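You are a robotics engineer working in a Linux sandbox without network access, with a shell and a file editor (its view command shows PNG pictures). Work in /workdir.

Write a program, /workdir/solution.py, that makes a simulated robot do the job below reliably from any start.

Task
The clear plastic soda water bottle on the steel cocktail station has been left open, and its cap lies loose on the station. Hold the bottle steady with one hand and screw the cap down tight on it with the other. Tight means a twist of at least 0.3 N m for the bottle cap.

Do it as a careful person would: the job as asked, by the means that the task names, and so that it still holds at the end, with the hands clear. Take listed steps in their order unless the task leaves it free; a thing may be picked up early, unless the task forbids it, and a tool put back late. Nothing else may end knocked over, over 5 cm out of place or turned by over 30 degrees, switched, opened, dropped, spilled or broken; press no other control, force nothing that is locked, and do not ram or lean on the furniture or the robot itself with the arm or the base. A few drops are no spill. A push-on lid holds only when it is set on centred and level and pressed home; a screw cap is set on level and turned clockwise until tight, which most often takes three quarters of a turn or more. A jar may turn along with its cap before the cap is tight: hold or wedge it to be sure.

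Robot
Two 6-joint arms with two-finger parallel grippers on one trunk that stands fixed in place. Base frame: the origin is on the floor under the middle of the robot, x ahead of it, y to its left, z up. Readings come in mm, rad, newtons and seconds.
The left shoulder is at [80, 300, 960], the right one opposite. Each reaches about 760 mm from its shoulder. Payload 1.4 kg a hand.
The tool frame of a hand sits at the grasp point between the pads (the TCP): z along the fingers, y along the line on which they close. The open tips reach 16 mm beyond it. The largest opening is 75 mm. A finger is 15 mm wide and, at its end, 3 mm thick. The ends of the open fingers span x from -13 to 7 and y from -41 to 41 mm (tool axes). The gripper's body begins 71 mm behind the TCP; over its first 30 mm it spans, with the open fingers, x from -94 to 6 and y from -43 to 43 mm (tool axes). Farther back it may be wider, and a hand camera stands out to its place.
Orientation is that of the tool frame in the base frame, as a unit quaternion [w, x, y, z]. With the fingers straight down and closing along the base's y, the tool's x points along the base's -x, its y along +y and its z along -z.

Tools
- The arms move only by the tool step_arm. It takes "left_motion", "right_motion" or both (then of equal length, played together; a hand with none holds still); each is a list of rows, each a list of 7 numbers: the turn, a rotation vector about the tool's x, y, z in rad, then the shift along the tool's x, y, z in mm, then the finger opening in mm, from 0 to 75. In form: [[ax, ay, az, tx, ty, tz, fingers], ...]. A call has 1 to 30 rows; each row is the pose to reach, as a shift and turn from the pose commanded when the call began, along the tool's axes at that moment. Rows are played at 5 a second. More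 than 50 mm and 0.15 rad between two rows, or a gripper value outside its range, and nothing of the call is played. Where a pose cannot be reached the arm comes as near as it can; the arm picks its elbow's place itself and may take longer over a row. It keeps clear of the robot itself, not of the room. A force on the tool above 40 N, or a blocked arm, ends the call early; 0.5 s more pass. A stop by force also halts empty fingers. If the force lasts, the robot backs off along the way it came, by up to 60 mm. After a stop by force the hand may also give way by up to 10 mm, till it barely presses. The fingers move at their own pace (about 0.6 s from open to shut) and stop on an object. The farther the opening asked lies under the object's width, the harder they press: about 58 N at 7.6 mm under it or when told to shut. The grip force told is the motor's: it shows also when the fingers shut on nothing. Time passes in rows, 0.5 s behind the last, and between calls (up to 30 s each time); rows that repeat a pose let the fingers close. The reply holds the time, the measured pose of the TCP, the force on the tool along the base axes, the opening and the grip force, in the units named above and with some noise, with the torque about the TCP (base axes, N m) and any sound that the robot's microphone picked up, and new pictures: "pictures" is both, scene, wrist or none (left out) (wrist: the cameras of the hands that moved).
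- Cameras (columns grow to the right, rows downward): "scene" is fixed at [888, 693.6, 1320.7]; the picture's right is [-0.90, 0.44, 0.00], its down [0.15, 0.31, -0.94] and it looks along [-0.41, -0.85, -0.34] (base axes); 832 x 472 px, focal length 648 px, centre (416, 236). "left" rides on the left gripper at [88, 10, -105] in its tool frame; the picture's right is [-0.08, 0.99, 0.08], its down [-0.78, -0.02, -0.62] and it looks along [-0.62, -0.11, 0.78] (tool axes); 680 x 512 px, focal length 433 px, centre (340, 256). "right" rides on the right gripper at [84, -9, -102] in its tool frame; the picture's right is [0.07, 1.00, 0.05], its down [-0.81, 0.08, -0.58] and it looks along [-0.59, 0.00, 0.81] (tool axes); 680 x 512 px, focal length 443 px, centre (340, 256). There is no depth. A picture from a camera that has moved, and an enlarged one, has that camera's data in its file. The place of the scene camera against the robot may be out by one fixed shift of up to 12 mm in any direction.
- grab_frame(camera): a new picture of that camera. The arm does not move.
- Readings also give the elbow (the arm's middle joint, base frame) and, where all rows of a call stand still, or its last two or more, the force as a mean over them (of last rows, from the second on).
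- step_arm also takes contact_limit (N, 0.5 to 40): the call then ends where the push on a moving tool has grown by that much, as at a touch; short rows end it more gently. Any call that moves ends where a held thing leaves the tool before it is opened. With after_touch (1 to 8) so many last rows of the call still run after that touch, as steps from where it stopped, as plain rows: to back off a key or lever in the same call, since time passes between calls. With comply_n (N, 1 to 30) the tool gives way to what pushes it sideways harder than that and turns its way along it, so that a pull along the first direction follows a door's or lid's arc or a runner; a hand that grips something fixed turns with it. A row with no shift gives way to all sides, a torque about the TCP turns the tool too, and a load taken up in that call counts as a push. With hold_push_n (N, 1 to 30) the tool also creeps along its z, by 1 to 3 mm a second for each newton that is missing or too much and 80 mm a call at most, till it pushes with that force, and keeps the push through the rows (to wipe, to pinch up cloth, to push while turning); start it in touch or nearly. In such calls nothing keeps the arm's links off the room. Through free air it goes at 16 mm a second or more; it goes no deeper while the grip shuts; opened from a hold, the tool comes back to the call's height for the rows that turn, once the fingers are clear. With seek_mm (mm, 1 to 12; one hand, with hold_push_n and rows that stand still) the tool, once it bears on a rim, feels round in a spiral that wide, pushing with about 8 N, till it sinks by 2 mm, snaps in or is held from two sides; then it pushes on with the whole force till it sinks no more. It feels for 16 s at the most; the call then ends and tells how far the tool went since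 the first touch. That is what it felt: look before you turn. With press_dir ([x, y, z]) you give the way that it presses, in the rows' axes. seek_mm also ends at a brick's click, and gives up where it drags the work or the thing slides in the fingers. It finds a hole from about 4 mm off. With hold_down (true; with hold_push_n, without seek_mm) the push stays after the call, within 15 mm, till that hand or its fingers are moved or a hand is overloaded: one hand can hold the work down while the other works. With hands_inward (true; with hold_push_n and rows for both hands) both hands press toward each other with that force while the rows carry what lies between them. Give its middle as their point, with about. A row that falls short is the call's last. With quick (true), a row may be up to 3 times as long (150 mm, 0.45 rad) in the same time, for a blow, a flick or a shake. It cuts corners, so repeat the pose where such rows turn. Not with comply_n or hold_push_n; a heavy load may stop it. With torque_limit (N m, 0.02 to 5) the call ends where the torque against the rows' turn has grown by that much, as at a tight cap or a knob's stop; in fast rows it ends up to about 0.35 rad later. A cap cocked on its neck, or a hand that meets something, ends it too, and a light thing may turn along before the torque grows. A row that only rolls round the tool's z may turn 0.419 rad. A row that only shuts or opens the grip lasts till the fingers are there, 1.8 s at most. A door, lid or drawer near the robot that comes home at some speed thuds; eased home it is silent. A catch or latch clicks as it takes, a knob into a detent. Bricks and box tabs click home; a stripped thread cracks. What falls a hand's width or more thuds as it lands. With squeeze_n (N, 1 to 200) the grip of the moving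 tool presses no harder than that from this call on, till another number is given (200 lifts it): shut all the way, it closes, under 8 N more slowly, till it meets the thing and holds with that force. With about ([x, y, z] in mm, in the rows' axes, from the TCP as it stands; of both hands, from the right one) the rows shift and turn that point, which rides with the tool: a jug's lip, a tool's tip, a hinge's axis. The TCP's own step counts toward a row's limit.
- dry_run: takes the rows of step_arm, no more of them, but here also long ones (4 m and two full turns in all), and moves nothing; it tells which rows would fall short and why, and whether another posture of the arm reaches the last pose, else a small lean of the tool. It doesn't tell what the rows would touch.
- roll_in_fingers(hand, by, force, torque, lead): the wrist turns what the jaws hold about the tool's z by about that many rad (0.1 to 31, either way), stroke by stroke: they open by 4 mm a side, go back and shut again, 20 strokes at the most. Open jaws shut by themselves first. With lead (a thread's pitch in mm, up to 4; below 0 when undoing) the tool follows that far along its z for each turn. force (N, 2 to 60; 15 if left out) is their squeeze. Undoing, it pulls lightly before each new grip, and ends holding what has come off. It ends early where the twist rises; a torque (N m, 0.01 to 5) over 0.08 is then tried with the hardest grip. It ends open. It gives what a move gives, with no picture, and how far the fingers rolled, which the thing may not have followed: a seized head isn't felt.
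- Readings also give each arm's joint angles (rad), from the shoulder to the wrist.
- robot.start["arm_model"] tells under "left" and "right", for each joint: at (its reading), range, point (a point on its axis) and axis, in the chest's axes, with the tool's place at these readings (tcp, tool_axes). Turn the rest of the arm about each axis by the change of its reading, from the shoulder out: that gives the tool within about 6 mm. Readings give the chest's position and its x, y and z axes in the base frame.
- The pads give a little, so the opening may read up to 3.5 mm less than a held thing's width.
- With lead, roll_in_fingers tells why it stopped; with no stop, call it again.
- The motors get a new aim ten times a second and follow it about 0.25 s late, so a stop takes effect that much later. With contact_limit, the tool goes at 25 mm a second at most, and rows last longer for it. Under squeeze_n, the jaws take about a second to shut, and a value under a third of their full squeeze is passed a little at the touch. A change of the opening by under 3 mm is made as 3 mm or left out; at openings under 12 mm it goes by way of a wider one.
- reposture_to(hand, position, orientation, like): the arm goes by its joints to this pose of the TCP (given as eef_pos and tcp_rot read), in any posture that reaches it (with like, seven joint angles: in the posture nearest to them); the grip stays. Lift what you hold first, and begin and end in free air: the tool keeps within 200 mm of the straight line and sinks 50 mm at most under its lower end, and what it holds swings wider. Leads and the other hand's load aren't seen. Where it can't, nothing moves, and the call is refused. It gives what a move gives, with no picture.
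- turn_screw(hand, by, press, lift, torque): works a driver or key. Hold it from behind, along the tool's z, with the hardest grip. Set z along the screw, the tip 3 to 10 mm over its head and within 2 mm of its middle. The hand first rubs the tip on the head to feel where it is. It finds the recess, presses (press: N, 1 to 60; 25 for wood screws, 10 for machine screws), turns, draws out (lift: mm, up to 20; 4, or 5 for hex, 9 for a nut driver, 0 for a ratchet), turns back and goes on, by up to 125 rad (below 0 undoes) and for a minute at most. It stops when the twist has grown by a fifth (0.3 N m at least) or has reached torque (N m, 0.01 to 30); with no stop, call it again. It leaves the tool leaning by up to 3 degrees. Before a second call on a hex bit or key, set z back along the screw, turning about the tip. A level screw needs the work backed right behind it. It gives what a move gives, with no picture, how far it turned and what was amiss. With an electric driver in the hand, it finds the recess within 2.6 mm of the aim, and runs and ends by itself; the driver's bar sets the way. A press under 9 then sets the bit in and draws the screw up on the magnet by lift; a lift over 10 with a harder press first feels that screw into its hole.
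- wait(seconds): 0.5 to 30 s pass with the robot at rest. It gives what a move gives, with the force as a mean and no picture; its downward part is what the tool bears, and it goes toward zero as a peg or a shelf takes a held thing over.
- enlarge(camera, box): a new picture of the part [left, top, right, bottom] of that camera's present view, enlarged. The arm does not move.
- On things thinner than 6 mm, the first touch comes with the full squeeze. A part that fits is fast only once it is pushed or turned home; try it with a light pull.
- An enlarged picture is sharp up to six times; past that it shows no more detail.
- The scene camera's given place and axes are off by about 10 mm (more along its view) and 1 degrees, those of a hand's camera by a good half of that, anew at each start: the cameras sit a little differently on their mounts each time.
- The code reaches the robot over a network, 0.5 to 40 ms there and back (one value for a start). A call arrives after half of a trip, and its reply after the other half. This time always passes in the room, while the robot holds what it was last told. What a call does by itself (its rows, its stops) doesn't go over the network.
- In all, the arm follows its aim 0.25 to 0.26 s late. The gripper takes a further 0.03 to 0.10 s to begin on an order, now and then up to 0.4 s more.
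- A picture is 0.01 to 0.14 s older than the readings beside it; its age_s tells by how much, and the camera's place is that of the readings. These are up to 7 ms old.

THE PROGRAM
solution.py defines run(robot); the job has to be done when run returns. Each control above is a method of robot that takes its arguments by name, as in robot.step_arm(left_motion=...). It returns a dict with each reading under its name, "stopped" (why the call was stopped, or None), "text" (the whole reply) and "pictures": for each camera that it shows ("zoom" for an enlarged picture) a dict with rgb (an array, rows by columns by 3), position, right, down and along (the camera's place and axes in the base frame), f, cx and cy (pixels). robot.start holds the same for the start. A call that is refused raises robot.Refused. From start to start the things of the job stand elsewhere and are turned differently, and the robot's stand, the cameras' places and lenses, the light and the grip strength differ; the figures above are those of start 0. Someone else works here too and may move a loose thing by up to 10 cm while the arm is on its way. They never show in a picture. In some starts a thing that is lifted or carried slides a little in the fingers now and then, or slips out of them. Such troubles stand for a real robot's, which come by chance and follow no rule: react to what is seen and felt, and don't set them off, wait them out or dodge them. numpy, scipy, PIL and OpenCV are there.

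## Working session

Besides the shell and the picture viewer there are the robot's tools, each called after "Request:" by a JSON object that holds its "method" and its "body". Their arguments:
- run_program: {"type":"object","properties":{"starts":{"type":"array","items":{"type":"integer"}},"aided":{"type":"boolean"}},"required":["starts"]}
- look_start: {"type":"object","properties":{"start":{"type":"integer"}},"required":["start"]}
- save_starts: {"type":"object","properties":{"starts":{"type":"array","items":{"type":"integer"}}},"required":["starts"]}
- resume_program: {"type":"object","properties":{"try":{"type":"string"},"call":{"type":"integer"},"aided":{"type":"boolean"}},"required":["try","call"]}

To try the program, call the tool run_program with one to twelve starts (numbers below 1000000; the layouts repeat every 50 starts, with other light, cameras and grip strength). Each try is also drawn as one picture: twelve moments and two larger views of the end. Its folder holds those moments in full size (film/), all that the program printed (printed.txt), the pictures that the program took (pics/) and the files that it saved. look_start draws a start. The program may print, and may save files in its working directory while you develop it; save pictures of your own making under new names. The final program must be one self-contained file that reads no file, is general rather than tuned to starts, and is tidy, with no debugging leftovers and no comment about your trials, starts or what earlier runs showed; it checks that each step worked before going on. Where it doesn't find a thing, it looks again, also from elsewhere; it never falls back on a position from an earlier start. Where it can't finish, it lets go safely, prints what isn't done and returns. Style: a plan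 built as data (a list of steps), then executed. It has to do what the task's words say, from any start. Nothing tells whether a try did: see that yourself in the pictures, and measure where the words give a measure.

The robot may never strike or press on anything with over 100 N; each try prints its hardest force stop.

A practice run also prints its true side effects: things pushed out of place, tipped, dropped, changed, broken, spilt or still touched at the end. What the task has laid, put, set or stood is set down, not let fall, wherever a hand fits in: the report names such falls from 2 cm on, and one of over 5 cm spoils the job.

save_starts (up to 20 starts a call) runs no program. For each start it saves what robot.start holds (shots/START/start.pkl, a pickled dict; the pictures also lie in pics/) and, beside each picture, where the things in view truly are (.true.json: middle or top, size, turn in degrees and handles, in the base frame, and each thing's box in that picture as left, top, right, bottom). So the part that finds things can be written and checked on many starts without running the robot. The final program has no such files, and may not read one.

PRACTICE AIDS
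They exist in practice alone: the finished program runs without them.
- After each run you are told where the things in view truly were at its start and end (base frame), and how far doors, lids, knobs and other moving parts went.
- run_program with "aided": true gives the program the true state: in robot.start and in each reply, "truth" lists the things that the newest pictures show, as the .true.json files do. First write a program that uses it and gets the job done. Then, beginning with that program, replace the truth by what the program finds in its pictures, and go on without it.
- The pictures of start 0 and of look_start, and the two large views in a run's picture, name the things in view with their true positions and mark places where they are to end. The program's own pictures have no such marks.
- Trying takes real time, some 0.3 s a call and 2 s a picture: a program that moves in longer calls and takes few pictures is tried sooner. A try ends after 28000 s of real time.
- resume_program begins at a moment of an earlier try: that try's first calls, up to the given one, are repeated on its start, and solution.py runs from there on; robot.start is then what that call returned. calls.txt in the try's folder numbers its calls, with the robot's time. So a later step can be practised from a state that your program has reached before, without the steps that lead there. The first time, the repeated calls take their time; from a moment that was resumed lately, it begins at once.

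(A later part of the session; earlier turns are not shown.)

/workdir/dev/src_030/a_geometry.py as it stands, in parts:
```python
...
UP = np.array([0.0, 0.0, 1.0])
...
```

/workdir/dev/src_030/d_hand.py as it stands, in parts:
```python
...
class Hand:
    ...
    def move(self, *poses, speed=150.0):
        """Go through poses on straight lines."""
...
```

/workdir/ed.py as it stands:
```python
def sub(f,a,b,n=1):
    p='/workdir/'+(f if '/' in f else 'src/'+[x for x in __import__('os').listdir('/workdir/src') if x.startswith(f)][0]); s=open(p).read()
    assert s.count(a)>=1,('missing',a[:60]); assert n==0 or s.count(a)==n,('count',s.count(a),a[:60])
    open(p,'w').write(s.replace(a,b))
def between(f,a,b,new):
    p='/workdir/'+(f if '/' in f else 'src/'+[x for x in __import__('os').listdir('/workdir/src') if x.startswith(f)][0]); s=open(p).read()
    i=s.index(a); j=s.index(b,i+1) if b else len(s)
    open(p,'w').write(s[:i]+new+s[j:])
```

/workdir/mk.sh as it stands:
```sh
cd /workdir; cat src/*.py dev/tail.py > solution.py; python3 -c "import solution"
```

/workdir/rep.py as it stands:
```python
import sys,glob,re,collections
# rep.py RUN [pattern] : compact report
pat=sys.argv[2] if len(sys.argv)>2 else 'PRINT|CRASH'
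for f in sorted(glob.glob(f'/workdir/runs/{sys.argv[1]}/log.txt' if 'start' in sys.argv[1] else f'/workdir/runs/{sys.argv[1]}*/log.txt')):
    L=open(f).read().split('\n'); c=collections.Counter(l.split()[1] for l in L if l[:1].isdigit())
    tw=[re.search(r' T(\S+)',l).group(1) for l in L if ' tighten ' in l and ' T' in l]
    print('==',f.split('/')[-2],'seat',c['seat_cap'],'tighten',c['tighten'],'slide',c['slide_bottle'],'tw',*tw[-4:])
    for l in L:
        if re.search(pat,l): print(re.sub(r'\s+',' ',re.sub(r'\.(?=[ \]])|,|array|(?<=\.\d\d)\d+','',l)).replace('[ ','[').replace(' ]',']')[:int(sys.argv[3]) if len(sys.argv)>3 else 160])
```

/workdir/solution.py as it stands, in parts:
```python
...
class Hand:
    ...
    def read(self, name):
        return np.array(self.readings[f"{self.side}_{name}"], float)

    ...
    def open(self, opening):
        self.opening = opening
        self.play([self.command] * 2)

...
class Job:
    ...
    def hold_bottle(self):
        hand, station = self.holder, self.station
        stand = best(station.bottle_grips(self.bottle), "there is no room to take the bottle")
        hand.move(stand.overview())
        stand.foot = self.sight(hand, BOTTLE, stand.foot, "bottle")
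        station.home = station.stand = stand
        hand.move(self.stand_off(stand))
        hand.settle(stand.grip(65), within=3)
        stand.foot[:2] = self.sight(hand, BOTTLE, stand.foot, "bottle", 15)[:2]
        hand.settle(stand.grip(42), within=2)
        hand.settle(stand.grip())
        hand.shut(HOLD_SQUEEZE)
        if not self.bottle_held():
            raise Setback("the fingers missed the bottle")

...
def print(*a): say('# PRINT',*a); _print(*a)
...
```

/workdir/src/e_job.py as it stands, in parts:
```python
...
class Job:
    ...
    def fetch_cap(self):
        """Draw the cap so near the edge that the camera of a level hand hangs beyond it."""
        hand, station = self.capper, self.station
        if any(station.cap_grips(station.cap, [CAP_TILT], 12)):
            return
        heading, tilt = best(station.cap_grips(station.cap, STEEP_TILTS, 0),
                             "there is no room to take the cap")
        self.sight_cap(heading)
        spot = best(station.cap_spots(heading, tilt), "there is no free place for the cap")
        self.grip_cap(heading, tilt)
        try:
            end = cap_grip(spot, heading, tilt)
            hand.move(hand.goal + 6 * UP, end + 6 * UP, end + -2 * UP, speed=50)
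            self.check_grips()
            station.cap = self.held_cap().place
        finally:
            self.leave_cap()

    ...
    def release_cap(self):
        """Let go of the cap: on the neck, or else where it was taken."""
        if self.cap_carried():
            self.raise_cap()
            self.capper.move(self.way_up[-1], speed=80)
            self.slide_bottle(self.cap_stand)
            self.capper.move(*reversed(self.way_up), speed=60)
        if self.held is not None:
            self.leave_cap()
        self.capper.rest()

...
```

Request:
{"method": "run_program", "body": {"starts": [479,457,460,463,464,467,468,469,472,474,482,488]}}

```text
start 479: the program ran to its end; ended at 252 s after 160 calls; force stops 0; side effects: none; picture: runs/031_start479/film.png
truly, at the start (base frame, mm): soda water bottle middle [588.0, -213.0, 897.0], turned -102.0 degrees; still water bottle middle [605.0, -312.0, 872.0], turned -134.0 degrees; bottle cap middle [605.0, -312.0, 956.0], turned -134.0 degrees; lime juice bottle middle [568.0, -545.0, 867.0], turned -153.0 degrees; bottle cap middle [568.0, -545.0, 946.0], turned -153.0 degrees; sugar syrup bottle middle [565.0, -629.0, 900.0], turned -62.0 degrees; bottle cap middle [657.0, 33.0, 791.0], turned 90.0 degrees; whisky bottle middle [632.0, -645.0, 910.0], turned 99.0 degrees; rinse tin middle [764.0, -520.0, 867.0], turned 46.0 degrees
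truly, at the end (base frame, mm): soda water bottle middle [587.0, -212.0, 897.0], turned -103.0 degrees; bottle cap middle [587.0, -212.0, 1007.0], turned 128.0 degrees; bottle cap middle [605.0, -312.0, 956.0], turned -134.0 degrees; still water bottle middle [605.0, -312.0, 872.0], turned -134.0 degrees; bottle cap middle [568.0, -545.0, 946.0], turned -153.0 degrees; lime juice bottle middle [568.0, -545.0, 867.0], turned -153.0 degrees
The cap is screwed on tight.

start 457: the program ran to its end; ended at 245 s after 152 calls; force stops 0; side effects: none; picture: runs/031_start457/film.png
truly, at the start (base frame, mm): soda water bottle middle [648.0, -62.0, 903.0], turned -120.0 degrees; still water bottle middle [678.0, -237.0, 877.0], turned -108.0 degrees; bottle cap middle [678.0, -237.0, 962.0], turned -108.0 degrees; lime juice bottle middle [689.0, -467.0, 872.0], turned -100.0 degrees; bottle cap middle [654.0, 104.0, 796.0], turned 118.0 degrees; bottle cap middle [689.0, -467.0, 952.0], turned -100.0 degrees; sugar syrup bottle middle [700.0, -550.0, 906.0], turned -107.0 degrees; bottle cap middle [700.0, -550.0, 1019.0], turned -107.0 degrees
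truly, at the end (base frame, mm): soda water bottle middle [646.0, -58.0, 903.0], turned -126.0 degrees; bottle cap middle [678.0, -237.0, 962.0], turned -108.0 degrees; bottle cap middle [646.0, -58.0, 1013.0], turned 174.0 degrees; still water bottle middle [678.0, -237.0, 877.0], turned -108.0 degrees; bottle cap middle [689.0, -467.0, 952.0], turned -100.0 degrees
The cap is screwed on tight.

start 460: the program ran to its end; ended at 262 s after 165 calls; force stops 0; side effects: none; picture: runs/031_start460/film.png
truly, at the start (base frame, mm): soda water bottle middle [635.0, -60.0, 894.0], turned -31.0 degrees; still water bottle middle [678.0, -210.0, 868.0], turned -46.0 degrees; bottle cap middle [678.0, -210.0, 953.0], turned -46.0 degrees; lime juice bottle middle [690.0, -460.0, 863.0], turned -59.0 degrees; bottle cap middle [690.0, -460.0, 943.0], turned -59.0 degrees; bottle cap middle [672.0, 124.0, 787.0], turned 71.0 degrees; sugar syrup bottle middle [684.0, -550.0, 897.0], turned -123.0 degrees; whisky bottle middle [755.0, -545.0, 906.0], turned 83.0 degrees
truly, at the end (base frame, mm): soda water bottle middle [631.0, -58.0, 894.0], turned -44.0 degrees; bottle cap middle [678.0, -210.0, 953.0], turned -46.0 degrees; bottle cap middle [631.0, -58.0, 1004.0], turned 109.0 degrees; still water bottle middle [678.0, -210.0, 868.0], turned -46.0 degrees; bottle cap middle [690.0, -460.0, 943.0], turned -59.0 degrees
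The cap is screwed on tight.

start 463: the program ran to its end; ended at 251 s after 160 calls; force stops 0; side effects: none; picture: runs/031_start463/film.png
truly, at the start (base frame, mm): soda water bottle middle [626.0, -51.0, 893.0], turned -89.0 degrees; still water bottle middle [579.0, -275.0, 867.0], turned -116.0 degrees; bottle cap middle [579.0, -275.0, 952.0], turned -116.0 degrees; bottle cap middle [643.0, 57.0, 786.0], turned 137.0 degrees; bar spoon middle [771.0, -463.0, 951.0], turned 166.0 degrees
truly, at the end (base frame, mm): soda water bottle middle [623.0, -46.0, 893.0], turned -88.0 degrees; bottle cap middle [579.0, -275.0, 952.0], turned -116.0 degrees; still water bottle middle [579.0, -275.0, 867.0], turned -116.0 degrees; bottle cap middle [623.0, -46.0, 1003.0], turned -166.0 degrees
The cap is screwed on tight.

start 464: the program ran to its end; ended at 271 s after 169 calls; force stops 0; side effects: none; picture: runs/031_start464/film.png
truly, at the start (base frame, mm): soda water bottle middle [617.0, -40.0, 902.0], turned -55.0 degrees; still water bottle middle [621.0, -286.0, 876.0], turned -157.0 degrees; bottle cap middle [621.0, -286.0, 961.0], turned -157.0 degrees; lime juice bottle middle [634.0, -539.0, 872.0], turned -96.0 degrees; bottle cap middle [636.0, 38.0, 795.0], turned 81.0 degrees
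truly, at the end (base frame, mm): soda water bottle middle [614.0, -36.0, 902.0], turned -54.0 degrees; bottle cap middle [621.0, -286.0, 961.0], turned -157.0 degrees; still water bottle middle [621.0, -286.0, 876.0], turned -157.0 degrees; bottle cap middle [614.0, -36.0, 1012.0], turned 152.0 degrees; bottle cap middle [634.0, -539.0, 951.0], turned -96.0 degrees; lime juice bottle middle [634.0, -539.0, 872.0], turned -96.0 degrees
The cap is screwed on tight.

start 467: the program ran to its end; ended at 251 s after 155 calls; force stops 0; side effects: none; picture: runs/031_start467/film.png
truly, at the start (base frame, mm): soda water bottle middle [495.0, -70.0, 902.0], turned -138.0 degrees; still water bottle middle [445.0, -253.0, 876.0], turned -61.0 degrees; bottle cap middle [445.0, -253.0, 961.0], turned -61.0 degrees; lime juice bottle middle [395.0, -496.0, 872.0], turned -91.0 degrees; bottle cap middle [395.0, -496.0, 951.0], turned -91.0 degrees; bar spoon middle [522.0, -422.0, 960.0], turned 168.0 degrees; rinse tin middle [519.0, -455.0, 872.0], turned 77.0 degrees; bottle cap middle [519.0, 63.0, 795.0], turned 136.0 degrees; sugar syrup bottle middle [379.0, -593.0, 905.0], turned -153.0 degrees; bottle cap middle [379.0, -593.0, 1018.0], turned -153.0 degrees; whisky bottle middle [455.0, -603.0, 914.0], turned 85.0 degrees; speed pourer middle [455.0, -603.0, 1072.0], turned 85.0 degrees; white rum bottle middle [506.0, -673.0, 942.0], turned 127.0 degrees
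truly, at the end (base frame, mm): soda water bottle middle [495.0, -74.0, 902.0], turned -133.0 degrees; bottle cap middle [445.0, -253.0, 961.0], turned -61.0 degrees; still water bottle middle [445.0, -253.0, 876.0], turned -61.0 degrees; bottle cap middle [395.0, -496.0, 951.0], turned -91.0 degrees; bottle cap middle [495.0, -74.0, 1012.0], turned -158.0 degrees; bar spoon middle [522.0, -422.0, 960.0], turned 168.0 degrees; lime juice bottle middle [395.0, -496.0, 872.0], turned -91.0 degrees; rinse tin middle [519.0, -455.0, 872.0], turned 77.0 degrees; bottle cap middle [379.0, -593.0, 1018.0], turned -153.0 degrees; speed pourer middle [455.0, -603.0, 1072.0], turned 85.0 degrees; sugar syrup bottle middle [379.0, -593.0, 905.0], turned -153.0 degrees; whisky bottle middle [455.0, -603.0, 914.0], turned 85.0 degrees; speed pourer middle [506.0, -673.0, 1126.0], turned 127.0 degrees
The cap is screwed on tight.

start 468: the program ran to its end; ended at 244 s after 154 calls; force stops 0; side effects: none; picture: runs/031_start468/film.png
truly, at the start (base frame, mm): soda water bottle middle [669.0, -116.0, 901.0], turned -6.0 degrees; still water bottle middle [677.0, -248.0, 875.0], turned -129.0 degrees; bottle cap middle [677.0, -248.0, 960.0], turned -129.0 degrees; lime juice bottle middle [686.0, -473.0, 870.0], turned -39.0 degrees; bottle cap middle [686.0, -473.0, 950.0], turned -39.0 degrees; bottle cap middle [665.0, 76.0, 794.0], turned 105.0 degrees; sugar syrup bottle middle [692.0, -580.0, 904.0], turned -107.0 degrees
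truly, at the end (base frame, mm): soda water bottle middle [668.0, -111.0, 901.0], turned -6.0 degrees; bottle cap middle [677.0, -248.0, 960.0], turned -129.0 degrees; bottle cap middle [668.0, -111.0, 1011.0], turned 147.0 degrees; still water bottle middle [677.0, -248.0, 875.0], turned -129.0 degrees; bottle cap middle [686.0, -473.0, 950.0], turned -39.0 degrees
The cap is screwed on tight.

start 469: the program ran to its end; ended at 253 s after 165 calls; force stops 0; side effects: none; picture: runs/031_start469/film.png
truly, at the start (base frame, mm): soda water bottle middle [654.0, 15.0, 895.0], turned 93.0 degrees; lime juice bottle middle [658.0, -407.0, 865.0], turned -151.0 degrees; still water bottle middle [653.0, -173.0, 869.0], turned -70.0 degrees; bottle cap middle [658.0, -407.0, 944.0], turned -151.0 degrees; bottle cap middle [653.0, -173.0, 954.0], turned -70.0 degrees; bottle cap middle [642.0, 169.0, 788.0], turned 63.0 degrees; sugar syrup bottle middle [670.0, -501.0, 898.0], turned -82.0 degrees; bottle cap middle [670.0, -501.0, 1011.0], turned -82.0 degrees; whisky bottle middle [743.0, -492.0, 907.0], turned 160.0 degrees; rinse tin middle [802.0, -311.0, 865.0], turned 43.0 degrees; bar spoon middle [823.0, -285.0, 953.0], turned 134.0 degrees; speed pourer middle [743.0, -492.0, 1065.0], turned 160.0 degrees
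truly, at the end (base frame, mm): soda water bottle middle [651.0, 19.0, 895.0], turned 94.0 degrees; bottle cap middle [653.0, -173.0, 954.0], turned -70.0 degrees; bottle cap middle [658.0, -407.0, 944.0], turned -151.0 degrees; still water bottle middle [653.0, -173.0, 869.0], turned -70.0 degrees; bottle cap middle [651.0, 19.0, 1005.0], turned 113.0 degrees; lime juice bottle middle [658.0, -407.0, 865.0], turned -151.0 degrees; bottle cap middle [670.0, -501.0, 1011.0], turned -82.0 degrees; sugar syrup bottle middle [670.0, -501.0, 898.0], turned -82.0 degrees
The cap is screwed on tight.

start 472: the program ran to its end; ended at 277 s after 172 calls; force stops 1, the hardest at 40 N; side effects: none; picture: runs/031_start472/film.png
truly, at the start (base frame, mm): soda water bottle middle [614.0, -75.0, 900.0], turned -17.0 degrees; still water bottle middle [627.0, -243.0, 874.0], turned -66.0 degrees; bottle cap middle [627.0, -243.0, 959.0], turned -66.0 degrees; lime juice bottle middle [629.0, -468.0, 870.0], turned -86.0 degrees; bottle cap middle [629.0, -468.0, 949.0], turned -86.0 degrees; sugar syrup bottle middle [613.0, -582.0, 903.0], turned -79.0 degrees; bottle cap middle [684.0, 79.0, 793.0], turned 120.0 degrees; bottle cap middle [613.0, -582.0, 1016.0], turned -79.0 degrees; whisky bottle middle [688.0, -588.0, 912.0], turned 128.0 degrees; bar spoon middle [780.0, -496.0, 958.0], turned -165.0 degrees; speed pourer middle [688.0, -588.0, 1070.0], turned 128.0 degrees
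truly, at the end (base frame, mm): soda water bottle middle [614.0, -73.0, 900.0], turned -17.0 degrees; bottle cap middle [627.0, -243.0, 959.0], turned -66.0 degrees; bottle cap middle [614.0, -73.0, 1010.0], turned 173.0 degrees; still water bottle middle [627.0, -243.0, 874.0], turned -66.0 degrees; bottle cap middle [629.0, -468.0, 949.0], turned -86.0 degrees; lime juice bottle middle [629.0, -468.0, 870.0], turned -86.0 degrees; bottle cap middle [613.0, -582.0, 1016.0], turned -79.0 degrees
Could not draw the cap near the edge: the left arm stopped: stopped in row 7 (left hand): the force on the tool passed its limit at 40 N (the readings are from after the stop); the commanded pose is now the measured one.
The cap is screwed on tight.

start 474: the program ran to its end; ended at 244 s after 155 calls; force stops 0; side effects: none; picture: runs/031_start474/film.png
truly, at the start (base frame, mm): soda water bottle middle [555.0, -84.0, 903.0], turned -151.0 degrees; still water bottle middle [596.0, -265.0, 877.0], turned -67.0 degrees; bottle cap middle [596.0, -265.0, 962.0], turned -67.0 degrees; lime juice bottle middle [629.0, -485.0, 872.0], turned -112.0 degrees; bottle cap middle [579.0, 74.0, 796.0], turned 77.0 degrees; bottle cap middle [629.0, -485.0, 952.0], turned -112.0 degrees; rinse tin middle [739.0, -435.0, 873.0], turned 64.0 degrees; sugar syrup bottle middle [622.0, -595.0, 905.0], turned -36.0 degrees; whisky bottle middle [699.0, -579.0, 915.0], turned 148.0 degrees
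truly, at the end (base frame, mm): soda water bottle middle [554.0, -84.0, 903.0], turned -149.0 degrees; bottle cap middle [596.0, -265.0, 962.0], turned -67.0 degrees; bottle cap middle [554.0, -84.0, 1013.0], turned 126.0 degrees; still water bottle middle [596.0, -265.0, 877.0], turned -67.0 degrees; bottle cap middle [629.0, -485.0, 952.0], turned -112.0 degrees; lime juice bottle middle [629.0, -485.0, 872.0], turned -112.0 degrees
The cap is screwed on tight.

start 482: the program ran to its end; ended at 244 s after 150 calls; force stops 0; side effects: none; picture: runs/031_start482/film.png
truly, at the start (base frame, mm): soda water bottle middle [676.0, -44.0, 897.0], turned -87.0 degrees; still water bottle middle [653.0, -245.0, 871.0], turned -56.0 degrees; bottle cap middle [653.0, -245.0, 956.0], turned -56.0 degrees; bottle cap middle [664.0, 80.0, 790.0], turned 89.0 degrees
truly, at the end (base frame, mm): soda water bottle middle [674.0, -42.0, 897.0], turned -86.0 degrees; bottle cap middle [653.0, -245.0, 956.0], turned -56.0 degrees; still water bottle middle [653.0, -245.0, 871.0], turned -56.0 degrees; bottle cap middle [665.0, -475.0, 946.0], turned -82.0 degrees; bottle cap middle [674.0, -42.0, 1007.0], turned 147.0 degrees; lime juice bottle middle [665.0, -475.0, 866.0], turned -82.0 degrees
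The cap is screwed on tight.

start 488: the program ran to its end; ended at 262 s after 166 calls; force stops 0; side effects: none; picture: runs/031_start488/film.png
truly, at the start (base frame, mm): soda water bottle middle [599.0, -165.0, 906.0], turned 67.0 degrees; still water bottle middle [592.0, -271.0, 881.0], turned -114.0 degrees; bottle cap middle [592.0, -271.0, 965.0], turned -114.0 degrees; lime juice bottle middle [590.0, -507.0, 876.0], turned -64.0 degrees; bottle cap middle [639.0, 37.0, 800.0], turned 116.0 degrees
truly, at the end (base frame, mm): soda water bottle middle [597.0, -161.0, 906.0], turned 70.0 degrees; bottle cap middle [592.0, -271.0, 965.0], turned -114.0 degrees; bottle cap middle [597.0, -161.0, 1017.0], turned 146.0 degrees; still water bottle middle [592.0, -271.0, 881.0], turned -114.0 degrees; lime juice bottle middle [590.0, -507.0, 876.0], turned -64.0 degrees
The cap is screwed on tight.
```

```bash
cd /workdir && cp -r src dev/src_031; python3 rep.py 031 | cut -c1-110 | grep ==;  python3 rep.py 031_start472 'grip_cap|fetch_cap|leave_cap|PRINT|search CAP|#b.*cap|edge|cal ' 140 | head -40
```

```text
== 031_start457 seat 2 tighten 41 slide 14 tw 0.57/-0.43 0.15/-0.06 0.72/-0.57 0.06/-0.08
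== 031_start460 seat 2 tighten 43 slide 14 tw 0.34/-0.33 0.47/-0.44 0.58/-0.55 0.06/-0.02
== 031_start463 seat 2 tighten 42 slide 14 tw 0.52/-0.49 0.56/-0.46 0.7/-0.57 0.05/-0.08
== 031_start464 seat 3 tighten 42 slide 22 tw 0.42/-0.4 0.44/-0.33 0.55/-0.5 0.01/0.01
== 031_start467 seat 3 tighten 42 slide 0 tw 0.55/-0.49 0.53/-0.53 0.72/-0.69 0.06/-0.05
== 031_start468 seat 2 tighten 40 slide 15 tw 0.55/-0.44 0.57/-0.47 0.6/-0.58 0.01/0.0
== 031_start469 seat 10 tighten 41 slide 14 tw 0.55/-0.42 0.59/-0.47 0.73/-0.62 0.12/-0.14
== 031_start472 seat 1 tighten 40 slide 14 tw 0.23/-0.21 0.58/-0.49 0.71/-0.66 0.24/-0.28
== 031_start474 seat 2 tighten 41 slide 14 tw 0.57/-0.45 0.23/-0.16 0.6/-0.52 0.15/-0.12
== 031_start479 seat 2 tighten 43 slide 16 tw 0.59/-0.47 0.59/-0.51 0.74/-0.59 0.06/-0.15
== 031_start482 seat 2 tighten 40 slide 15 tw 0.18/-0.01 0.58/-0.44 0.62/-0.55 -0.01/-0.02
== 031_start488 seat 3 tighten 39 slide 15 tw 0.14/-0.01 0.51/-0.47 0.59/-0.52 0.05/-0.04
== 031_start472 seat 1 tighten 40 slide 14 tw 0.23/-0.21 0.58/-0.49 0.71/-0.66 0.24/-0.28
# cal right [-0 2.3 2.3] [-0 4.8 -0] lens [74.2 -7.3 -92.1] room -1.1
# cal left [2.6 -0.2 -3.8] [10.8 -2.3 -2.2] lens [78.3 5.2 -100.7] room -2.2
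# edge -1.7 [592.3 -74.2 784.1] depth 22
# 4 search CAP v4 [686.8 75.4 784] s0.39 moved err 7.8s
#b take the cap 52 ((20.0) ((-19.71) 42)) 1.4s
# 5 search CAP v1 [692.6 76.2 782.2] s0.72 moved[5.8 0.8 -1.8] err 0.2s
# 6 search CAP v1 [692.7 79.5 782.5] s0.75 moved[0.1 3.3 0.3] err 0.4s
#b for the cap 411 ((43.6) ([654.8 80.6 782.5])) 1.4s
36 grip_cap l t67 p[656 92 828] e[-0.5 -0.8 -3.6] r[0.1 0 -0.2] o58.0 
37 grip_cap l t69 p[690 80 812] e[-0 -1 -1.2] r[0.2 -0.2 -0.3] o58.0 
38 grip_cap l t70 p[688 81 801] e[-1.4 -0.1 -0.4] r[0.2 0.3 -0.1] o58.0 
39 grip_cap l t72 p[689 81 802] e[-0.2 0.1 -0.1] r[0.3 -0.1 -0.1] o36.6 
40 fetch_cap l t74 p[650 82 799] e[-2.2 0.1 -0.2] r[0.3 0.7 -0.5] o36.6 stopped in row 7 (left hand): the force on the tool passed its limit
42 leave_cap l t76 p[649 81 800] e[-0.1 -0.9 0.3] r[-0.3 -0 -0.1] o57.6 [('stops so far' '1 the hardest at 40 N')]
43 leave_cap l t79 p[592 102 838] e[-1.6 -0.5 -1.7] r[-0 0.6 -0.2] o57.6 [('stops so far' '1 the hardest at 40 N')]
# PRINT Could not draw the cap near the edge: the left arm stopped: stopped in row 7 (left hand): the force on the tool passed its limit at 
# 7 search CAP v4 [655.3 77.3 779.1] s0.32 moved err 1.6s
#b take the cap 12 ((18.50) ((-20.51) 80.0)) 0.0s
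# 8 search CAP v1 [655.7 77.2 782.2] s0.67 moved[0.4 -0.2 3.1] err 0.2s
# 9 search CAP v1 [654.9 80.1 782.8] s0.76 moved[-0.8 2.9 0.6] err 0.3s
59 grip_cap l t102 p[623 94 824] e[0.7 1.5 -0.8] r[0.2 0.2 0.1] o57.6 [('stops so far' '1 the hardest at 40 N')]
60 grip_cap l t104 p[654 82 805] e[-0.4 1.7 -1.7] r[0.3 0.6 0.1] o57.6 [('stops so far' '1 the hardest at 40 N')]
61 grip_cap l t105 p[654 82 793] e[-0.9 2 -2.4] r[0.4 0.8 0.2] o57.6 [('stops so far' '1 the hardest at 40 N')]
62 grip_cap l t106 p[654 80 793] e[-0.4 0.1 -2.1] r[0.2 0.2 -0.1] o57.6 [('stops so far' '1 the hardest at 40 N')]
63 grip_cap l t107 p[656 80 795] e[0.9 -0.1 0.3] r[0.1 -0.1 -0.1] o57.6 [('stops so far' '1 the hardest at 40 N')]
64 grip_cap l t109 p[656 80 795] e[0.8 -0.6 0.5] r[0.1 -0.1 -0.1] o36.4 [('stops so far' '1 the hardest at 40 N')]
155 leave_cap l t253 p[623 -71 1016] e[1.3 -0.3 0.6] r[-0.6 -0.2 0.4] o58.1 [('stops so far' '1 the hardest at 40 N')]
156 leave_cap l t255 p[573 -39 1054] e[0.5 -2.3 -1.7] r[-0.2 -0.1 -0.1] o58.1 [('stops so far' '1 the hardest at 40 N')]
# PRINT The cap is screwed on tight.
```

```bash
cd /workdir && PYTHONPATH=/workdir python3 - <<'E'
from ed import *
sub('e_','''            hand.move(hand.goal + 6 * UP, end + 6 * UP, end + -2 * UP, speed=50)
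''','''            hand.move(hand.goal + 6 * UP, end + 6 * UP, speed=50)
            hand.move(end, speed=10)
''')
sub('e_','''            self.capper.move(*reversed(self.way_up), speed=60)
''','''            self.capper.move(*reversed(self.way_up[1:]), speed=60)
            self.capper.move(self.way_up[0], speed=10)
''')
E
sh mk.sh; python3 rep.py 031_start469 'seat_cap|PRINT|NECK|CAP_F' 105 | head -30
```

```text
== 031_start469 seat 10 tighten 41 slide 14 tw 0.55/-0.42 0.59/-0.47 0.73/-0.62 0.12/-0.14
# 7 CAP_F lean[-0.1 -1] s0.61 moved[0.5 -0.1 1.8]
# 8 NECK lean[-2.8 0.1] s0.64 moved[2.6 7.9 -0.1] rel[2.4 7.5 -23.5]
# 9 CAP_F lean[0 -0.3] s0.60 moved[-0.1 -0.2 -0.7]
# 10 NECK lean[-1.2 0.6] s0.65 moved[0 0.7 0.5] rel[0 -0 -12.3]
# 11 NECK lean[-0.9 0.7] s0.74 moved[0.2 -0.3 -1] rel[-0.4 -0 -6.7]
61 seat_cap l t118 p[657 25 1026] e[2.2 -0.2 10.2] r[-0.8 -1.5 0.2] o34.2 rel[2.3 -0.1 -0.8] T0.03/-0.06 
# 12 NECK lean[-0.2 -1] s0.65 moved[0.4 -0.7 -1.4] rel[-1.8 -0.6 -0.6]
63 seat_cap l t119 p[656 23 1027] e[1.5 -1.7 10.8] r[-0.8 -1.4 -0] o34.2 rel[0.4 -1.8 -0.5] T-0.01/-0.08 
# 13 NECK lean[-0 -1] s0.65 moved[-1.3 -3.2 -1] rel[-1.7 -1.4 -0.5]
65 seat_cap l t120 p[655 22 1026] e[1.8 -0.9 10.6] r[-0.8 -1.4 -0] o34.2 rel[1.4 0.8 -1] T-0.1/-0.04 
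# 14 NECK lean[-0.2 0.8] s0.62 moved[0.4 -0.1 -0.8] rel[-1 -0.9 0.2]
67 seat_cap l t121 p[655 22 1028] e[3 -0.4 12.3] r[-1.2 -2.1 0.2] o34.2 rel[1.2 0.7 0.4] T-0.03/-0.04 
# 15 NECK lean[-1.8 0.1] s0.64 moved[-0.4 -0.2 0.5] rel[-1.6 -1 0]
69 seat_cap l t122 p[654 22 1027] e[3.2 0.2 12.3] r[-1 -1.9 0.3] o34.2 rel[0.5 0.9 0.2] T0.02/-0.02 
# 16 NECK lean[1.1 0.7] s0.58 moved[0.2 0.6 0.2] rel[-0.3 -0.3 0]
71 seat_cap l t124 p[654 22 1027] e[3.6 0.7 12.6] r[-1 -1.9 0.4] o34.2 rel[0.2 0.3 0.2] T-0.04/-0.07 
# 17 NECK lean[0.8 -0.1] s0.58 moved[-0.2 -0.3 0.2] rel[-0.4 -0.5 0]
73 seat_cap l t125 p[654 21 1027] e[3.7 0.4 12.1] r[-1 -1.9 0.3] o34.2 rel[0 -0.4 -0.6] T-0.03/-0.09 
# 18 NECK lean[-1.3 -0.1] s0.52 moved[-0.5 -0.2 0.6] rel[-0.5 0.2 1.3]
75 seat_cap l t126 p[653 22 1025] e[4.2 0.3 10.5] r[-1 -1.9 0.4] o34.2 rel[-0.8 0.7 -2.5] T-0.04/-0.06 
76 seat_cap l t128 p[653 22 1019] e[4.2 0.3 9.7] r[-0.9 -1.7 0.4] o34.2 rel[-0.9 0.6 -8.4] T0.02/-0.07 
77 seat_cap l t129 p[652 23 1012] e[4 1 7.7] r[-0.3 -1.4 0.5] o34.2 rel[-1.2 1.5 -15.4] T0.01/-0.02 
# PRINT The cap is screwed on tight.
```

Request:
{"method": "run_program", "body": {"starts": [1005,1019,1025,1026,1027,1031,1033,1035,1037,1022,1003,1001]}}

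```text
start 1005: the program ran to its end; ended at 262 s after 166 calls; force stops 0; side effects: none; picture: runs/032_start1005/film.png
truly, at the start (base frame, mm): soda water bottle middle [575.0, -107.0, 898.0], turned 96.0 degrees; still water bottle middle [572.0, -265.0, 873.0], turned -109.0 degrees; bottle cap middle [572.0, -265.0, 957.0], turned -109.0 degrees; lime juice bottle middle [577.0, -493.0, 868.0], turned -92.0 degrees; bottle cap middle [577.0, -493.0, 947.0], turned -92.0 degrees; bottle cap middle [579.0, 57.0, 792.0], turned 140.0 degrees; sugar syrup bottle middle [566.0, -589.0, 901.0], turned -88.0 degrees
truly, at the end (base frame, mm): soda water bottle middle [575.0, -105.0, 898.0], turned 93.0 degrees; bottle cap middle [572.0, -265.0, 957.0], turned -109.0 degrees; bottle cap middle [575.0, -105.0, 1009.0], turned -160.0 degrees; still water bottle middle [572.0, -265.0, 873.0], turned -109.0 degrees; bottle cap middle [577.0, -493.0, 947.0], turned -92.0 degrees; lime juice bottle middle [577.0, -493.0, 868.0], turned -92.0 degrees; sugar syrup bottle middle [566.0, -589.0, 901.0], turned -88.0 degrees
The cap is screwed on tight.

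start 1019: the program ran to its end; ended at 245 s after 152 calls; force stops 0; side effects: none; picture: runs/032_start1019/film.png
truly, at the start (base frame, mm): soda water bottle middle [654.0, 15.0, 895.0], turned 93.0 degrees; lime juice bottle middle [658.0, -407.0, 865.0], turned -151.0 degrees; still water bottle middle [653.0, -173.0, 869.0], turned -70.0 degrees; bottle cap middle [653.0, -173.0, 954.0], turned -70.0 degrees; bottle cap middle [642.0, 169.0, 788.0], turned 63.0 degrees; rinse tin middle [802.0, -311.0, 865.0], turned 43.0 degrees; bar spoon middle [823.0, -285.0, 953.0], turned 134.0 degrees; speed pourer middle [743.0, -492.0, 1065.0], turned 160.0 degrees
truly, at the end (base frame, mm): soda water bottle middle [652.0, 18.0, 895.0], turned 94.0 degrees; bottle cap middle [653.0, -173.0, 954.0], turned -70.0 degrees; bottle cap middle [658.0, -407.0, 944.0], turned -151.0 degrees; still water bottle middle [653.0, -173.0, 869.0], turned -70.0 degrees; bottle cap middle [652.0, 18.0, 1005.0], turned 111.0 degrees; lime juice bottle middle [658.0, -407.0, 865.0], turned -151.0 degrees; sugar syrup bottle middle [670.0, -501.0, 898.0], turned -82.0 degrees
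The cap is screwed on tight.

start 1025: the program ran to its end; ended at 253 s after 157 calls; force stops 0; side effects: none; picture: runs/032_start1025/film.png
truly, at the start (base frame, mm): soda water bottle middle [625.0, 15.0, 891.0], turned 48.0 degrees; still water bottle middle [644.0, -198.0, 865.0], turned -125.0 degrees; bottle cap middle [644.0, -198.0, 950.0], turned -125.0 degrees; lime juice bottle middle [625.0, -452.0, 860.0], turned -145.0 degrees; bottle cap middle [625.0, -452.0, 940.0], turned -145.0 degrees; bottle cap middle [652.0, 122.0, 784.0], turned 70.0 degrees; sugar syrup bottle middle [630.0, -559.0, 894.0], turned -99.0 degrees; whisky bottle middle [711.0, -548.0, 903.0], turned 69.0 degrees; bar spoon middle [801.0, -429.0, 949.0], turned -127.0 degrees
truly, at the end (base frame, mm): soda water bottle middle [624.0, 17.0, 891.0], turned 49.0 degrees; bottle cap middle [644.0, -198.0, 950.0], turned -125.0 degrees; bottle cap middle [625.0, -452.0, 940.0], turned -145.0 degrees; still water bottle middle [644.0, -198.0, 865.0], turned -125.0 degrees; bottle cap middle [624.0, 17.0, 1001.0], turned 136.0 degrees; lime juice bottle middle [625.0, -452.0, 860.0], turned -145.0 degrees
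The cap is screwed on tight.

start 1026: the program ran to its end; ended at 244 s after 153 calls; force stops 0; side effects: none; picture: runs/032_start1026/film.png
truly, at the start (base frame, mm): soda water bottle middle [545.0, -43.0, 891.0], turned -3.0 degrees; still water bottle middle [559.0, -275.0, 865.0], turned -123.0 degrees; bottle cap middle [559.0, -275.0, 950.0], turned -123.0 degrees; lime juice bottle middle [553.0, -510.0, 860.0], turned -131.0 degrees; bottle cap middle [553.0, -510.0, 940.0], turned -131.0 degrees; bar spoon middle [668.0, -488.0, 949.0], turned -173.0 degrees; bottle cap middle [584.0, 31.0, 784.0], turned 33.0 degrees; sugar syrup bottle middle [548.0, -622.0, 894.0], turned -60.0 degrees; rinse tin middle [676.0, -520.0, 861.0], turned 96.0 degrees; whisky bottle middle [624.0, -617.0, 903.0], turned 106.0 degrees
truly, at the end (base frame, mm): soda water bottle middle [541.0, -39.0, 891.0], turned -1.0 degrees; bottle cap middle [559.0, -275.0, 950.0], turned -123.0 degrees; still water bottle middle [559.0, -275.0, 865.0], turned -123.0 degrees; bottle cap middle [541.0, -39.0, 1001.0], turned 78.0 degrees; bottle cap middle [553.0, -510.0, 940.0], turned -131.0 degrees; lime juice bottle middle [553.0, -510.0, 860.0], turned -131.0 degrees; bar spoon middle [668.0, -488.0, 949.0], turned -173.0 degrees
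The cap is screwed on tight.

start 1027: the program ran to its end; ended at 244 s after 154 calls; force stops 0; side effects: none; picture: runs/032_start1027/film.png
truly, at the start (base frame, mm): soda water bottle middle [587.0, -139.0, 895.0], turned 89.0 degrees; still water bottle middle [609.0, -273.0, 869.0], turned -103.0 degrees; bottle cap middle [609.0, -273.0, 954.0], turned -103.0 degrees; lime juice bottle middle [600.0, -493.0, 864.0], turned -152.0 degrees; bottle cap middle [635.0, 53.0, 788.0], turned 51.0 degrees
truly, at the end (base frame, mm): soda water bottle middle [582.0, -134.0, 895.0], turned 91.0 degrees; bottle cap middle [582.0, -134.0, 1005.0], turned 82.0 degrees; bottle cap middle [609.0, -273.0, 954.0], turned -103.0 degrees; still water bottle middle [609.0, -273.0, 869.0], turned -103.0 degrees; bottle cap middle [600.0, -493.0, 944.0], turned -152.0 degrees; lime juice bottle middle [600.0, -493.0, 864.0], turned -152.0 degrees
The cap is screwed on tight.

start 1031: the program ran to its end; ended at 266 s after 173 calls; force stops 0; side effects: none; picture: runs/032_start1031/film.png
truly, at the start (base frame, mm): soda water bottle middle [642.0, -39.0, 891.0], turned 94.0 degrees; lime juice bottle middle [660.0, -388.0, 860.0], turned -100.0 degrees; still water bottle middle [632.0, -153.0, 865.0], turned -42.0 degrees; bottle cap middle [635.0, 189.0, 784.0], turned 65.0 degrees; bottle cap middle [632.0, -153.0, 950.0], turned -42.0 degrees; sugar syrup bottle middle [657.0, -480.0, 894.0], turned -116.0 degrees
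truly, at the end (base frame, mm): soda water bottle middle [636.0, -37.0, 891.0], turned 76.0 degrees; bottle cap middle [632.0, -153.0, 950.0], turned -42.0 degrees; bottle cap middle [660.0, -388.0, 940.0], turned -100.0 degrees; still water bottle middle [632.0, -153.0, 865.0], turned -42.0 degrees; bottle cap middle [636.0, -37.0, 1001.0], turned 80.0 degrees; bottle cap middle [657.0, -480.0, 1007.0], turned -116.0 degrees; lime juice bottle middle [660.0, -388.0, 860.0], turned -100.0 degrees; sugar syrup bottle middle [657.0, -480.0, 894.0], turned -116.0 degrees
The cap is screwed on tight.

start 1033: the program ran to its end; ended at 266 s after 177 calls; force stops 0; side effects: none; picture: runs/032_start1033/film.png
truly, at the start (base frame, mm): soda water bottle middle [630.0, -132.0, 891.0], turned -125.0 degrees; still water bottle middle [629.0, -278.0, 865.0], turned -153.0 degrees; bottle cap middle [629.0, -278.0, 950.0], turned -153.0 degrees; lime juice bottle middle [605.0, -515.0, 860.0], turned -145.0 degrees; bottle cap middle [605.0, -515.0, 940.0], turned -145.0 degrees; bottle cap middle [656.0, 50.0, 784.0], turned 96.0 degrees; sugar syrup bottle middle [611.0, -621.0, 894.0], turned -116.0 degrees; rinse tin middle [776.0, -446.0, 861.0], turned 58.0 degrees; whisky bottle middle [678.0, -612.0, 903.0], turned 84.0 degrees
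truly, at the end (base frame, mm): soda water bottle middle [626.0, -127.0, 891.0], turned -125.0 degrees; bottle cap middle [629.0, -278.0, 950.0], turned -153.0 degrees; bottle cap middle [626.0, -127.0, 1001.0], turned 159.0 degrees; still water bottle middle [629.0, -278.0, 865.0], turned -153.0 degrees; bottle cap middle [605.0, -515.0, 940.0], turned -145.0 degrees; lime juice bottle middle [605.0, -515.0, 860.0], turned -145.0 degrees
The cap is screwed on tight.

start 1035: the program ran to its end; ended at 285 s after 186 calls; force stops 0; side effects: none; picture: runs/032_start1035/film.png
truly, at the start (base frame, mm): soda water bottle middle [641.0, -49.0, 895.0], turned -28.0 degrees; still water bottle middle [620.0, -306.0, 870.0], turned -119.0 degrees; bottle cap middle [620.0, -306.0, 954.0], turned -119.0 degrees; lime juice bottle middle [596.0, -545.0, 865.0], turned -138.0 degrees; bottle cap middle [596.0, -545.0, 944.0], turned -138.0 degrees; bottle cap middle [634.0, 36.0, 789.0], turned 32.0 degrees; sugar syrup bottle middle [598.0, -648.0, 898.0], turned -134.0 degrees; rinse tin middle [760.0, -482.0, 865.0], turned 53.0 degrees; bar spoon middle [776.0, -453.0, 953.0], turned 143.0 degrees; bottle cap middle [598.0, -648.0, 1011.0], turned -134.0 degrees; whisky bottle middle [669.0, -635.0, 908.0], turned 130.0 degrees
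truly, at the end (base frame, mm): soda water bottle middle [637.0, -48.0, 895.0], turned -44.0 degrees; bottle cap middle [620.0, -306.0, 954.0], turned -119.0 degrees; still water bottle middle [620.0, -306.0, 870.0], turned -119.0 degrees; bottle cap middle [637.0, -48.0, 1005.0], turned 63.0 degrees; bottle cap middle [596.0, -545.0, 944.0], turned -138.0 degrees; lime juice bottle middle [596.0, -545.0, 865.0], turned -138.0 degrees
The cap is screwed on tight.

start 1037: the program ran to its end; ended at 278 s after 174 calls; force stops 0; side effects: none; picture: runs/032_start1037/film.png
truly, at the start (base frame, mm): soda water bottle middle [641.0, -76.0, 903.0], turned -77.0 degrees; bottle cap middle [553.0, 61.0, 797.0], turned 153.0 degrees; still water bottle middle [793.0, -186.0, 878.0], turned -67.0 degrees; bottle cap middle [793.0, -186.0, 962.0], turned -67.0 degrees
truly, at the end (base frame, mm): soda water bottle middle [638.0, -72.0, 903.0], turned -72.0 degrees; bottle cap middle [638.0, -72.0, 1013.0], turned -166.0 degrees
Could not hold the bottle: the bottle is no longer where it was.
The cap is screwed on tight.

start 1022: the program ran to its end; ended at 259 s after 163 calls; force stops 0; side effects: none; picture: runs/032_start1022/film.png
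truly, at the start (base frame, mm): soda water bottle middle [614.0, -75.0, 900.0], turned -17.0 degrees; still water bottle middle [627.0, -243.0, 874.0], turned -66.0 degrees; bottle cap middle [627.0, -243.0, 959.0], turned -66.0 degrees; lime juice bottle middle [629.0, -468.0, 870.0], turned -86.0 degrees; bottle cap middle [629.0, -468.0, 949.0], turned -86.0 degrees; sugar syrup bottle middle [613.0, -582.0, 903.0], turned -79.0 degrees; bottle cap middle [684.0, 79.0, 793.0], turned 120.0 degrees; bottle cap middle [613.0, -582.0, 1016.0], turned -79.0 degrees; whisky bottle middle [688.0, -588.0, 912.0], turned 128.0 degrees; bar spoon middle [780.0, -496.0, 958.0], turned -165.0 degrees; speed pourer middle [688.0, -588.0, 1070.0], turned 128.0 degrees
truly, at the end (base frame, mm): soda water bottle middle [613.0, -73.0, 900.0], turned -16.0 degrees; bottle cap middle [627.0, -243.0, 959.0], turned -66.0 degrees; bottle cap middle [613.0, -73.0, 1010.0], turned 179.0 degrees; still water bottle middle [627.0, -243.0, 874.0], turned -66.0 degrees; bottle cap middle [629.0, -468.0, 949.0], turned -86.0 degrees; lime juice bottle middle [629.0, -468.0, 870.0], turned -86.0 degrees; bottle cap middle [613.0, -582.0, 1016.0], turned -79.0 degrees
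The cap is screwed on tight.

start 1003: the program ran to its end; ended at 273 s after 173 calls; force stops 0; side effects: none; picture: runs/032_start1003/film.png
truly, at the start (base frame, mm): soda water bottle middle [537.0, -51.0, 905.0], turned -23.0 degrees; still water bottle middle [515.0, -289.0, 879.0], turned -118.0 degrees; bottle cap middle [515.0, -289.0, 964.0], turned -118.0 degrees; bottle cap middle [556.0, 30.0, 798.0], turned 139.0 degrees
truly, at the end (base frame, mm): soda water bottle middle [533.0, -50.0, 905.0], turned -32.0 degrees; bottle cap middle [514.0, -290.0, 964.0], turned -118.0 degrees; still water bottle middle [514.0, -290.0, 879.0], turned -118.0 degrees; bottle cap middle [533.0, -50.0, 1015.0], turned -150.0 degrees; rinse tin middle [632.0, -490.0, 875.0], turned 143.0 degrees
The cap is screwed on tight.

start 1001: the program ran to its end; ended at 250 s after 152 calls; force stops 0; side effects: none; picture: runs/032_start1001/film.png
truly, at the start (base frame, mm): soda water bottle middle [619.0, 11.0, 907.0], turned 27.0 degrees; still water bottle middle [651.0, -239.0, 882.0], turned -136.0 degrees; bottle cap middle [651.0, -239.0, 966.0], turned -136.0 degrees; lime juice bottle middle [655.0, -465.0, 877.0], turned -125.0 degrees; bottle cap middle [655.0, -465.0, 956.0], turned -125.0 degrees; bottle cap middle [652.0, 94.0, 801.0], turned 44.0 degrees; sugar syrup bottle middle [671.0, -553.0, 910.0], turned -93.0 degrees; whisky bottle middle [734.0, -567.0, 920.0], turned 114.0 degrees
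truly, at the end (base frame, mm): soda water bottle middle [612.0, 13.0, 907.0], turned 15.0 degrees; bottle cap middle [651.0, -239.0, 966.0], turned -136.0 degrees; still water bottle middle [651.0, -239.0, 882.0], turned -136.0 degrees; bottle cap middle [612.0, 13.0, 1018.0], turned 94.0 degrees; bottle cap middle [655.0, -465.0, 956.0], turned -125.0 degrees; lime juice bottle middle [655.0, -465.0, 877.0], turned -125.0 degrees; bottle cap middle [671.0, -553.0, 1023.0], turned -93.0 degrees
The cap is screwed on tight.
```

```bash
cd /workdir && cp -r src dev/src_032; python3 rep.py 032 | cut -c1-110 | grep ==;  python3 rep.py 032_start1037 'PRINT|search BOT|RIVAL|edge|cal |survey' 140 | head -16; for s in 1031 1035; do grep ' tighten ' runs/032_start$s/log.txt | grep -o ' T[-0-9./]*' | tail -14 | tr -d '\n'; echo; done
```

```text
== 032_start1001 seat 2 tighten 40 slide 22 tw 0.13/-0.02 0.26/-0.25 0.57/-0.54 0.06/-0.03
== 032_start1003 seat 2 tighten 40 slide 22 tw 0.14/-0.17 0.57/-0.51 0.59/-0.52 0.12/-0.14
== 032_start1005 seat 6 tighten 40 slide 13 tw 0.16/-0.06 0.35/-0.29 0.59/-0.52 0.03/-0.03
== 032_start1019 seat 2 tighten 42 slide 14 tw 0.57/-0.52 0.54/-0.44 0.89/-0.72 0.11/-0.09
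== 032_start1022 seat 3 tighten 41 slide 13 tw 0.54/-0.48 0.57/-0.53 0.73/-0.56 0.17/-0.12
== 032_start1025 seat 2 tighten 42 slide 12 tw 0.08/-0.09 0.56/-0.46 0.89/-0.75 0.2/-0.23
== 032_start1026 seat 2 tighten 40 slide 22 tw 0.11/-0.13 0.58/-0.43 0.91/-0.73 0.16/-0.26
== 032_start1027 seat 2 tighten 40 slide 14 tw 0.17/-0.31 0.58/-0.48 0.75/-0.64 0.13/-0.13
== 032_start1031 seat 4 tighten 43 slide 14 tw 0.54/-0.5 0.6/-0.45 0.69/-0.57 0.21/-0.16
== 032_start1033 seat 1 tighten 42 slide 14 tw 0.21/-0.23 0.58/-0.5 0.7/-0.59 -0.02/-0.03
== 032_start1035 seat 2 tighten 43 slide 22 tw 0.22/-0.26 0.54/-0.44 0.55/-0.51 0.02/-0.11
== 032_start1037 seat 1 tighten 41 slide 14 tw 0.55/-0.49 0.07/-0.02 0.61/-0.56 0.01/-0.06
== 032_start1037 seat 1 tighten 41 slide 14 tw 0.55/-0.49 0.07/-0.02 0.61/-0.56 0.01/-0.06
# cal right [-1.5 -0.3 2.8] [-6.2 -3.1 1] lens [86.1 -9.6 -108.9] room 47.5
# cal left [-3.1 -0.5 -2.8] [-13.2 -0.6 2.2] lens [86.5 -1.1 -115.7] room -42.6
# edge 47.4 [626 -93.9 785.7] depth 28
# survey [644.9 -73.3 785.7] [-17.2 4.5 2.7]
# 2 search BOTTLE v1 [649.8 -64.2 786.7] s0.53 moved[4.8 9 0.9] err 0.2s
# 3 search BOTTLE v1 [637.3 -75.6 785.5] s0.61 moved[-12.5 -11.3 -1.2] err 0.3s
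# PRINT Could not hold the bottle: the bottle is no longer where it was.
# 4 search BOTTLE v4 [651.6 -70.8 782.3] s0.37 moved err 3.2s
# 6 search BOTTLE v1 [639.7 -72.5 788.2] s0.60 moved[-11.9 -1.7 5.9] err 0.5s
# RIVAL (([647.6 -62.9 786.2]) (0.44))
# 7 search BOTTLE v1 [636.8 -75.7 785.1] s0.60 moved[-2.9 -3.2 -3.2] err 0.5s
# 16 search BOTTLE v1 [640.7 -65.1 789.5] s0.51 moved[3.9 10.5 1.3] err 0.2s
# PRINT The cap is screwed on tight.
 T0.1/-0.12 T0.1/-0.02 T0.05/-0.05 T0.08/-0.12 T0.19/-0.16 T0.34/-0.29 T0.07/-0.04 T0.5/-0.36 T0.54/-0.39 T0.51/-0.47 T0.54/-0.5 T0.6/-0.45 T0.69/-0.57 T0.21/-0.16
 T0.01/-0.12 T0.09/-0.06 T0.08/-0.11 T0.26/-0.18 T0.37/-0.34 T0.59/-0.49 T0.54/-0.54 T0.5/-0.47 T0.53/-0.51 T0.19/-0.08 T0.22/-0.26 T0.54/-0.44 T0.55/-0.51 T0.02/-0.11
```

```bash
cd /workdir && PYTHONPATH=/workdir python3 - <<'E'
from ed import *
sub('e_','stand.foot, "bottle", 15)','stand.foot, "bottle", 18)')
E
cat src/*.py > solution.py; python3 -c "import solution"; (python3 -m pyflakes solution.py || true) 2>&1 | head; awk 'length>100' solution.py | wc -l; wc -l solution.py; grep -nEi 'truth|open\(|pickle|\bstarts?\b.*[0-9]{2}|trial|debug|TODO|print' solution.py; python3 - <<'E'
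import ast,re
s=open('/workdir/solution.py').read(); t=ast.parse(s)
names={n.name for n in ast.walk(t) if isinstance(n,(ast.FunctionDef,ast.ClassDef))}|{x.id for n in t.body if isinstance(n,ast.Assign) for x in ast.walk(n.targets[0]) if isinstance(x,ast.Name)}|{a.asname or a.name for n in t.body if isinstance(n,(ast.Import,ast.ImportFrom)) for a in n.names}
print('unused:',[n for n in names if len(re.findall(r'\b'+n+r'\b',s))<2])
E
cp -r src dev/src_033
```

```text
python3.13: No module named pyflakes
0
1316 solution.py
669:    def open(self, opening):
802:            room = self.capper_room([pose + 4 * UP for pose in start.way_to(end, 15, 1)])
810:            low = start + left * ahead(self.inward + 90)
994:                hand.open(opening)
995:        hand.open(OPEN)
1014:        hand.open(CAP_OPENING)
1037:        hand.open(CAP_OPENING)
1174:        hand.open(CAP_OPENING)
1305:        print(f"Could not {step.aim}: {setback}.")
1316:    print("The cap is screwed on tight." if finished else "Not done: the cap is not on tight.")
unused: ['__matmul__', 'CAP_HEIGHT', '__add__', 'least_squares']
```

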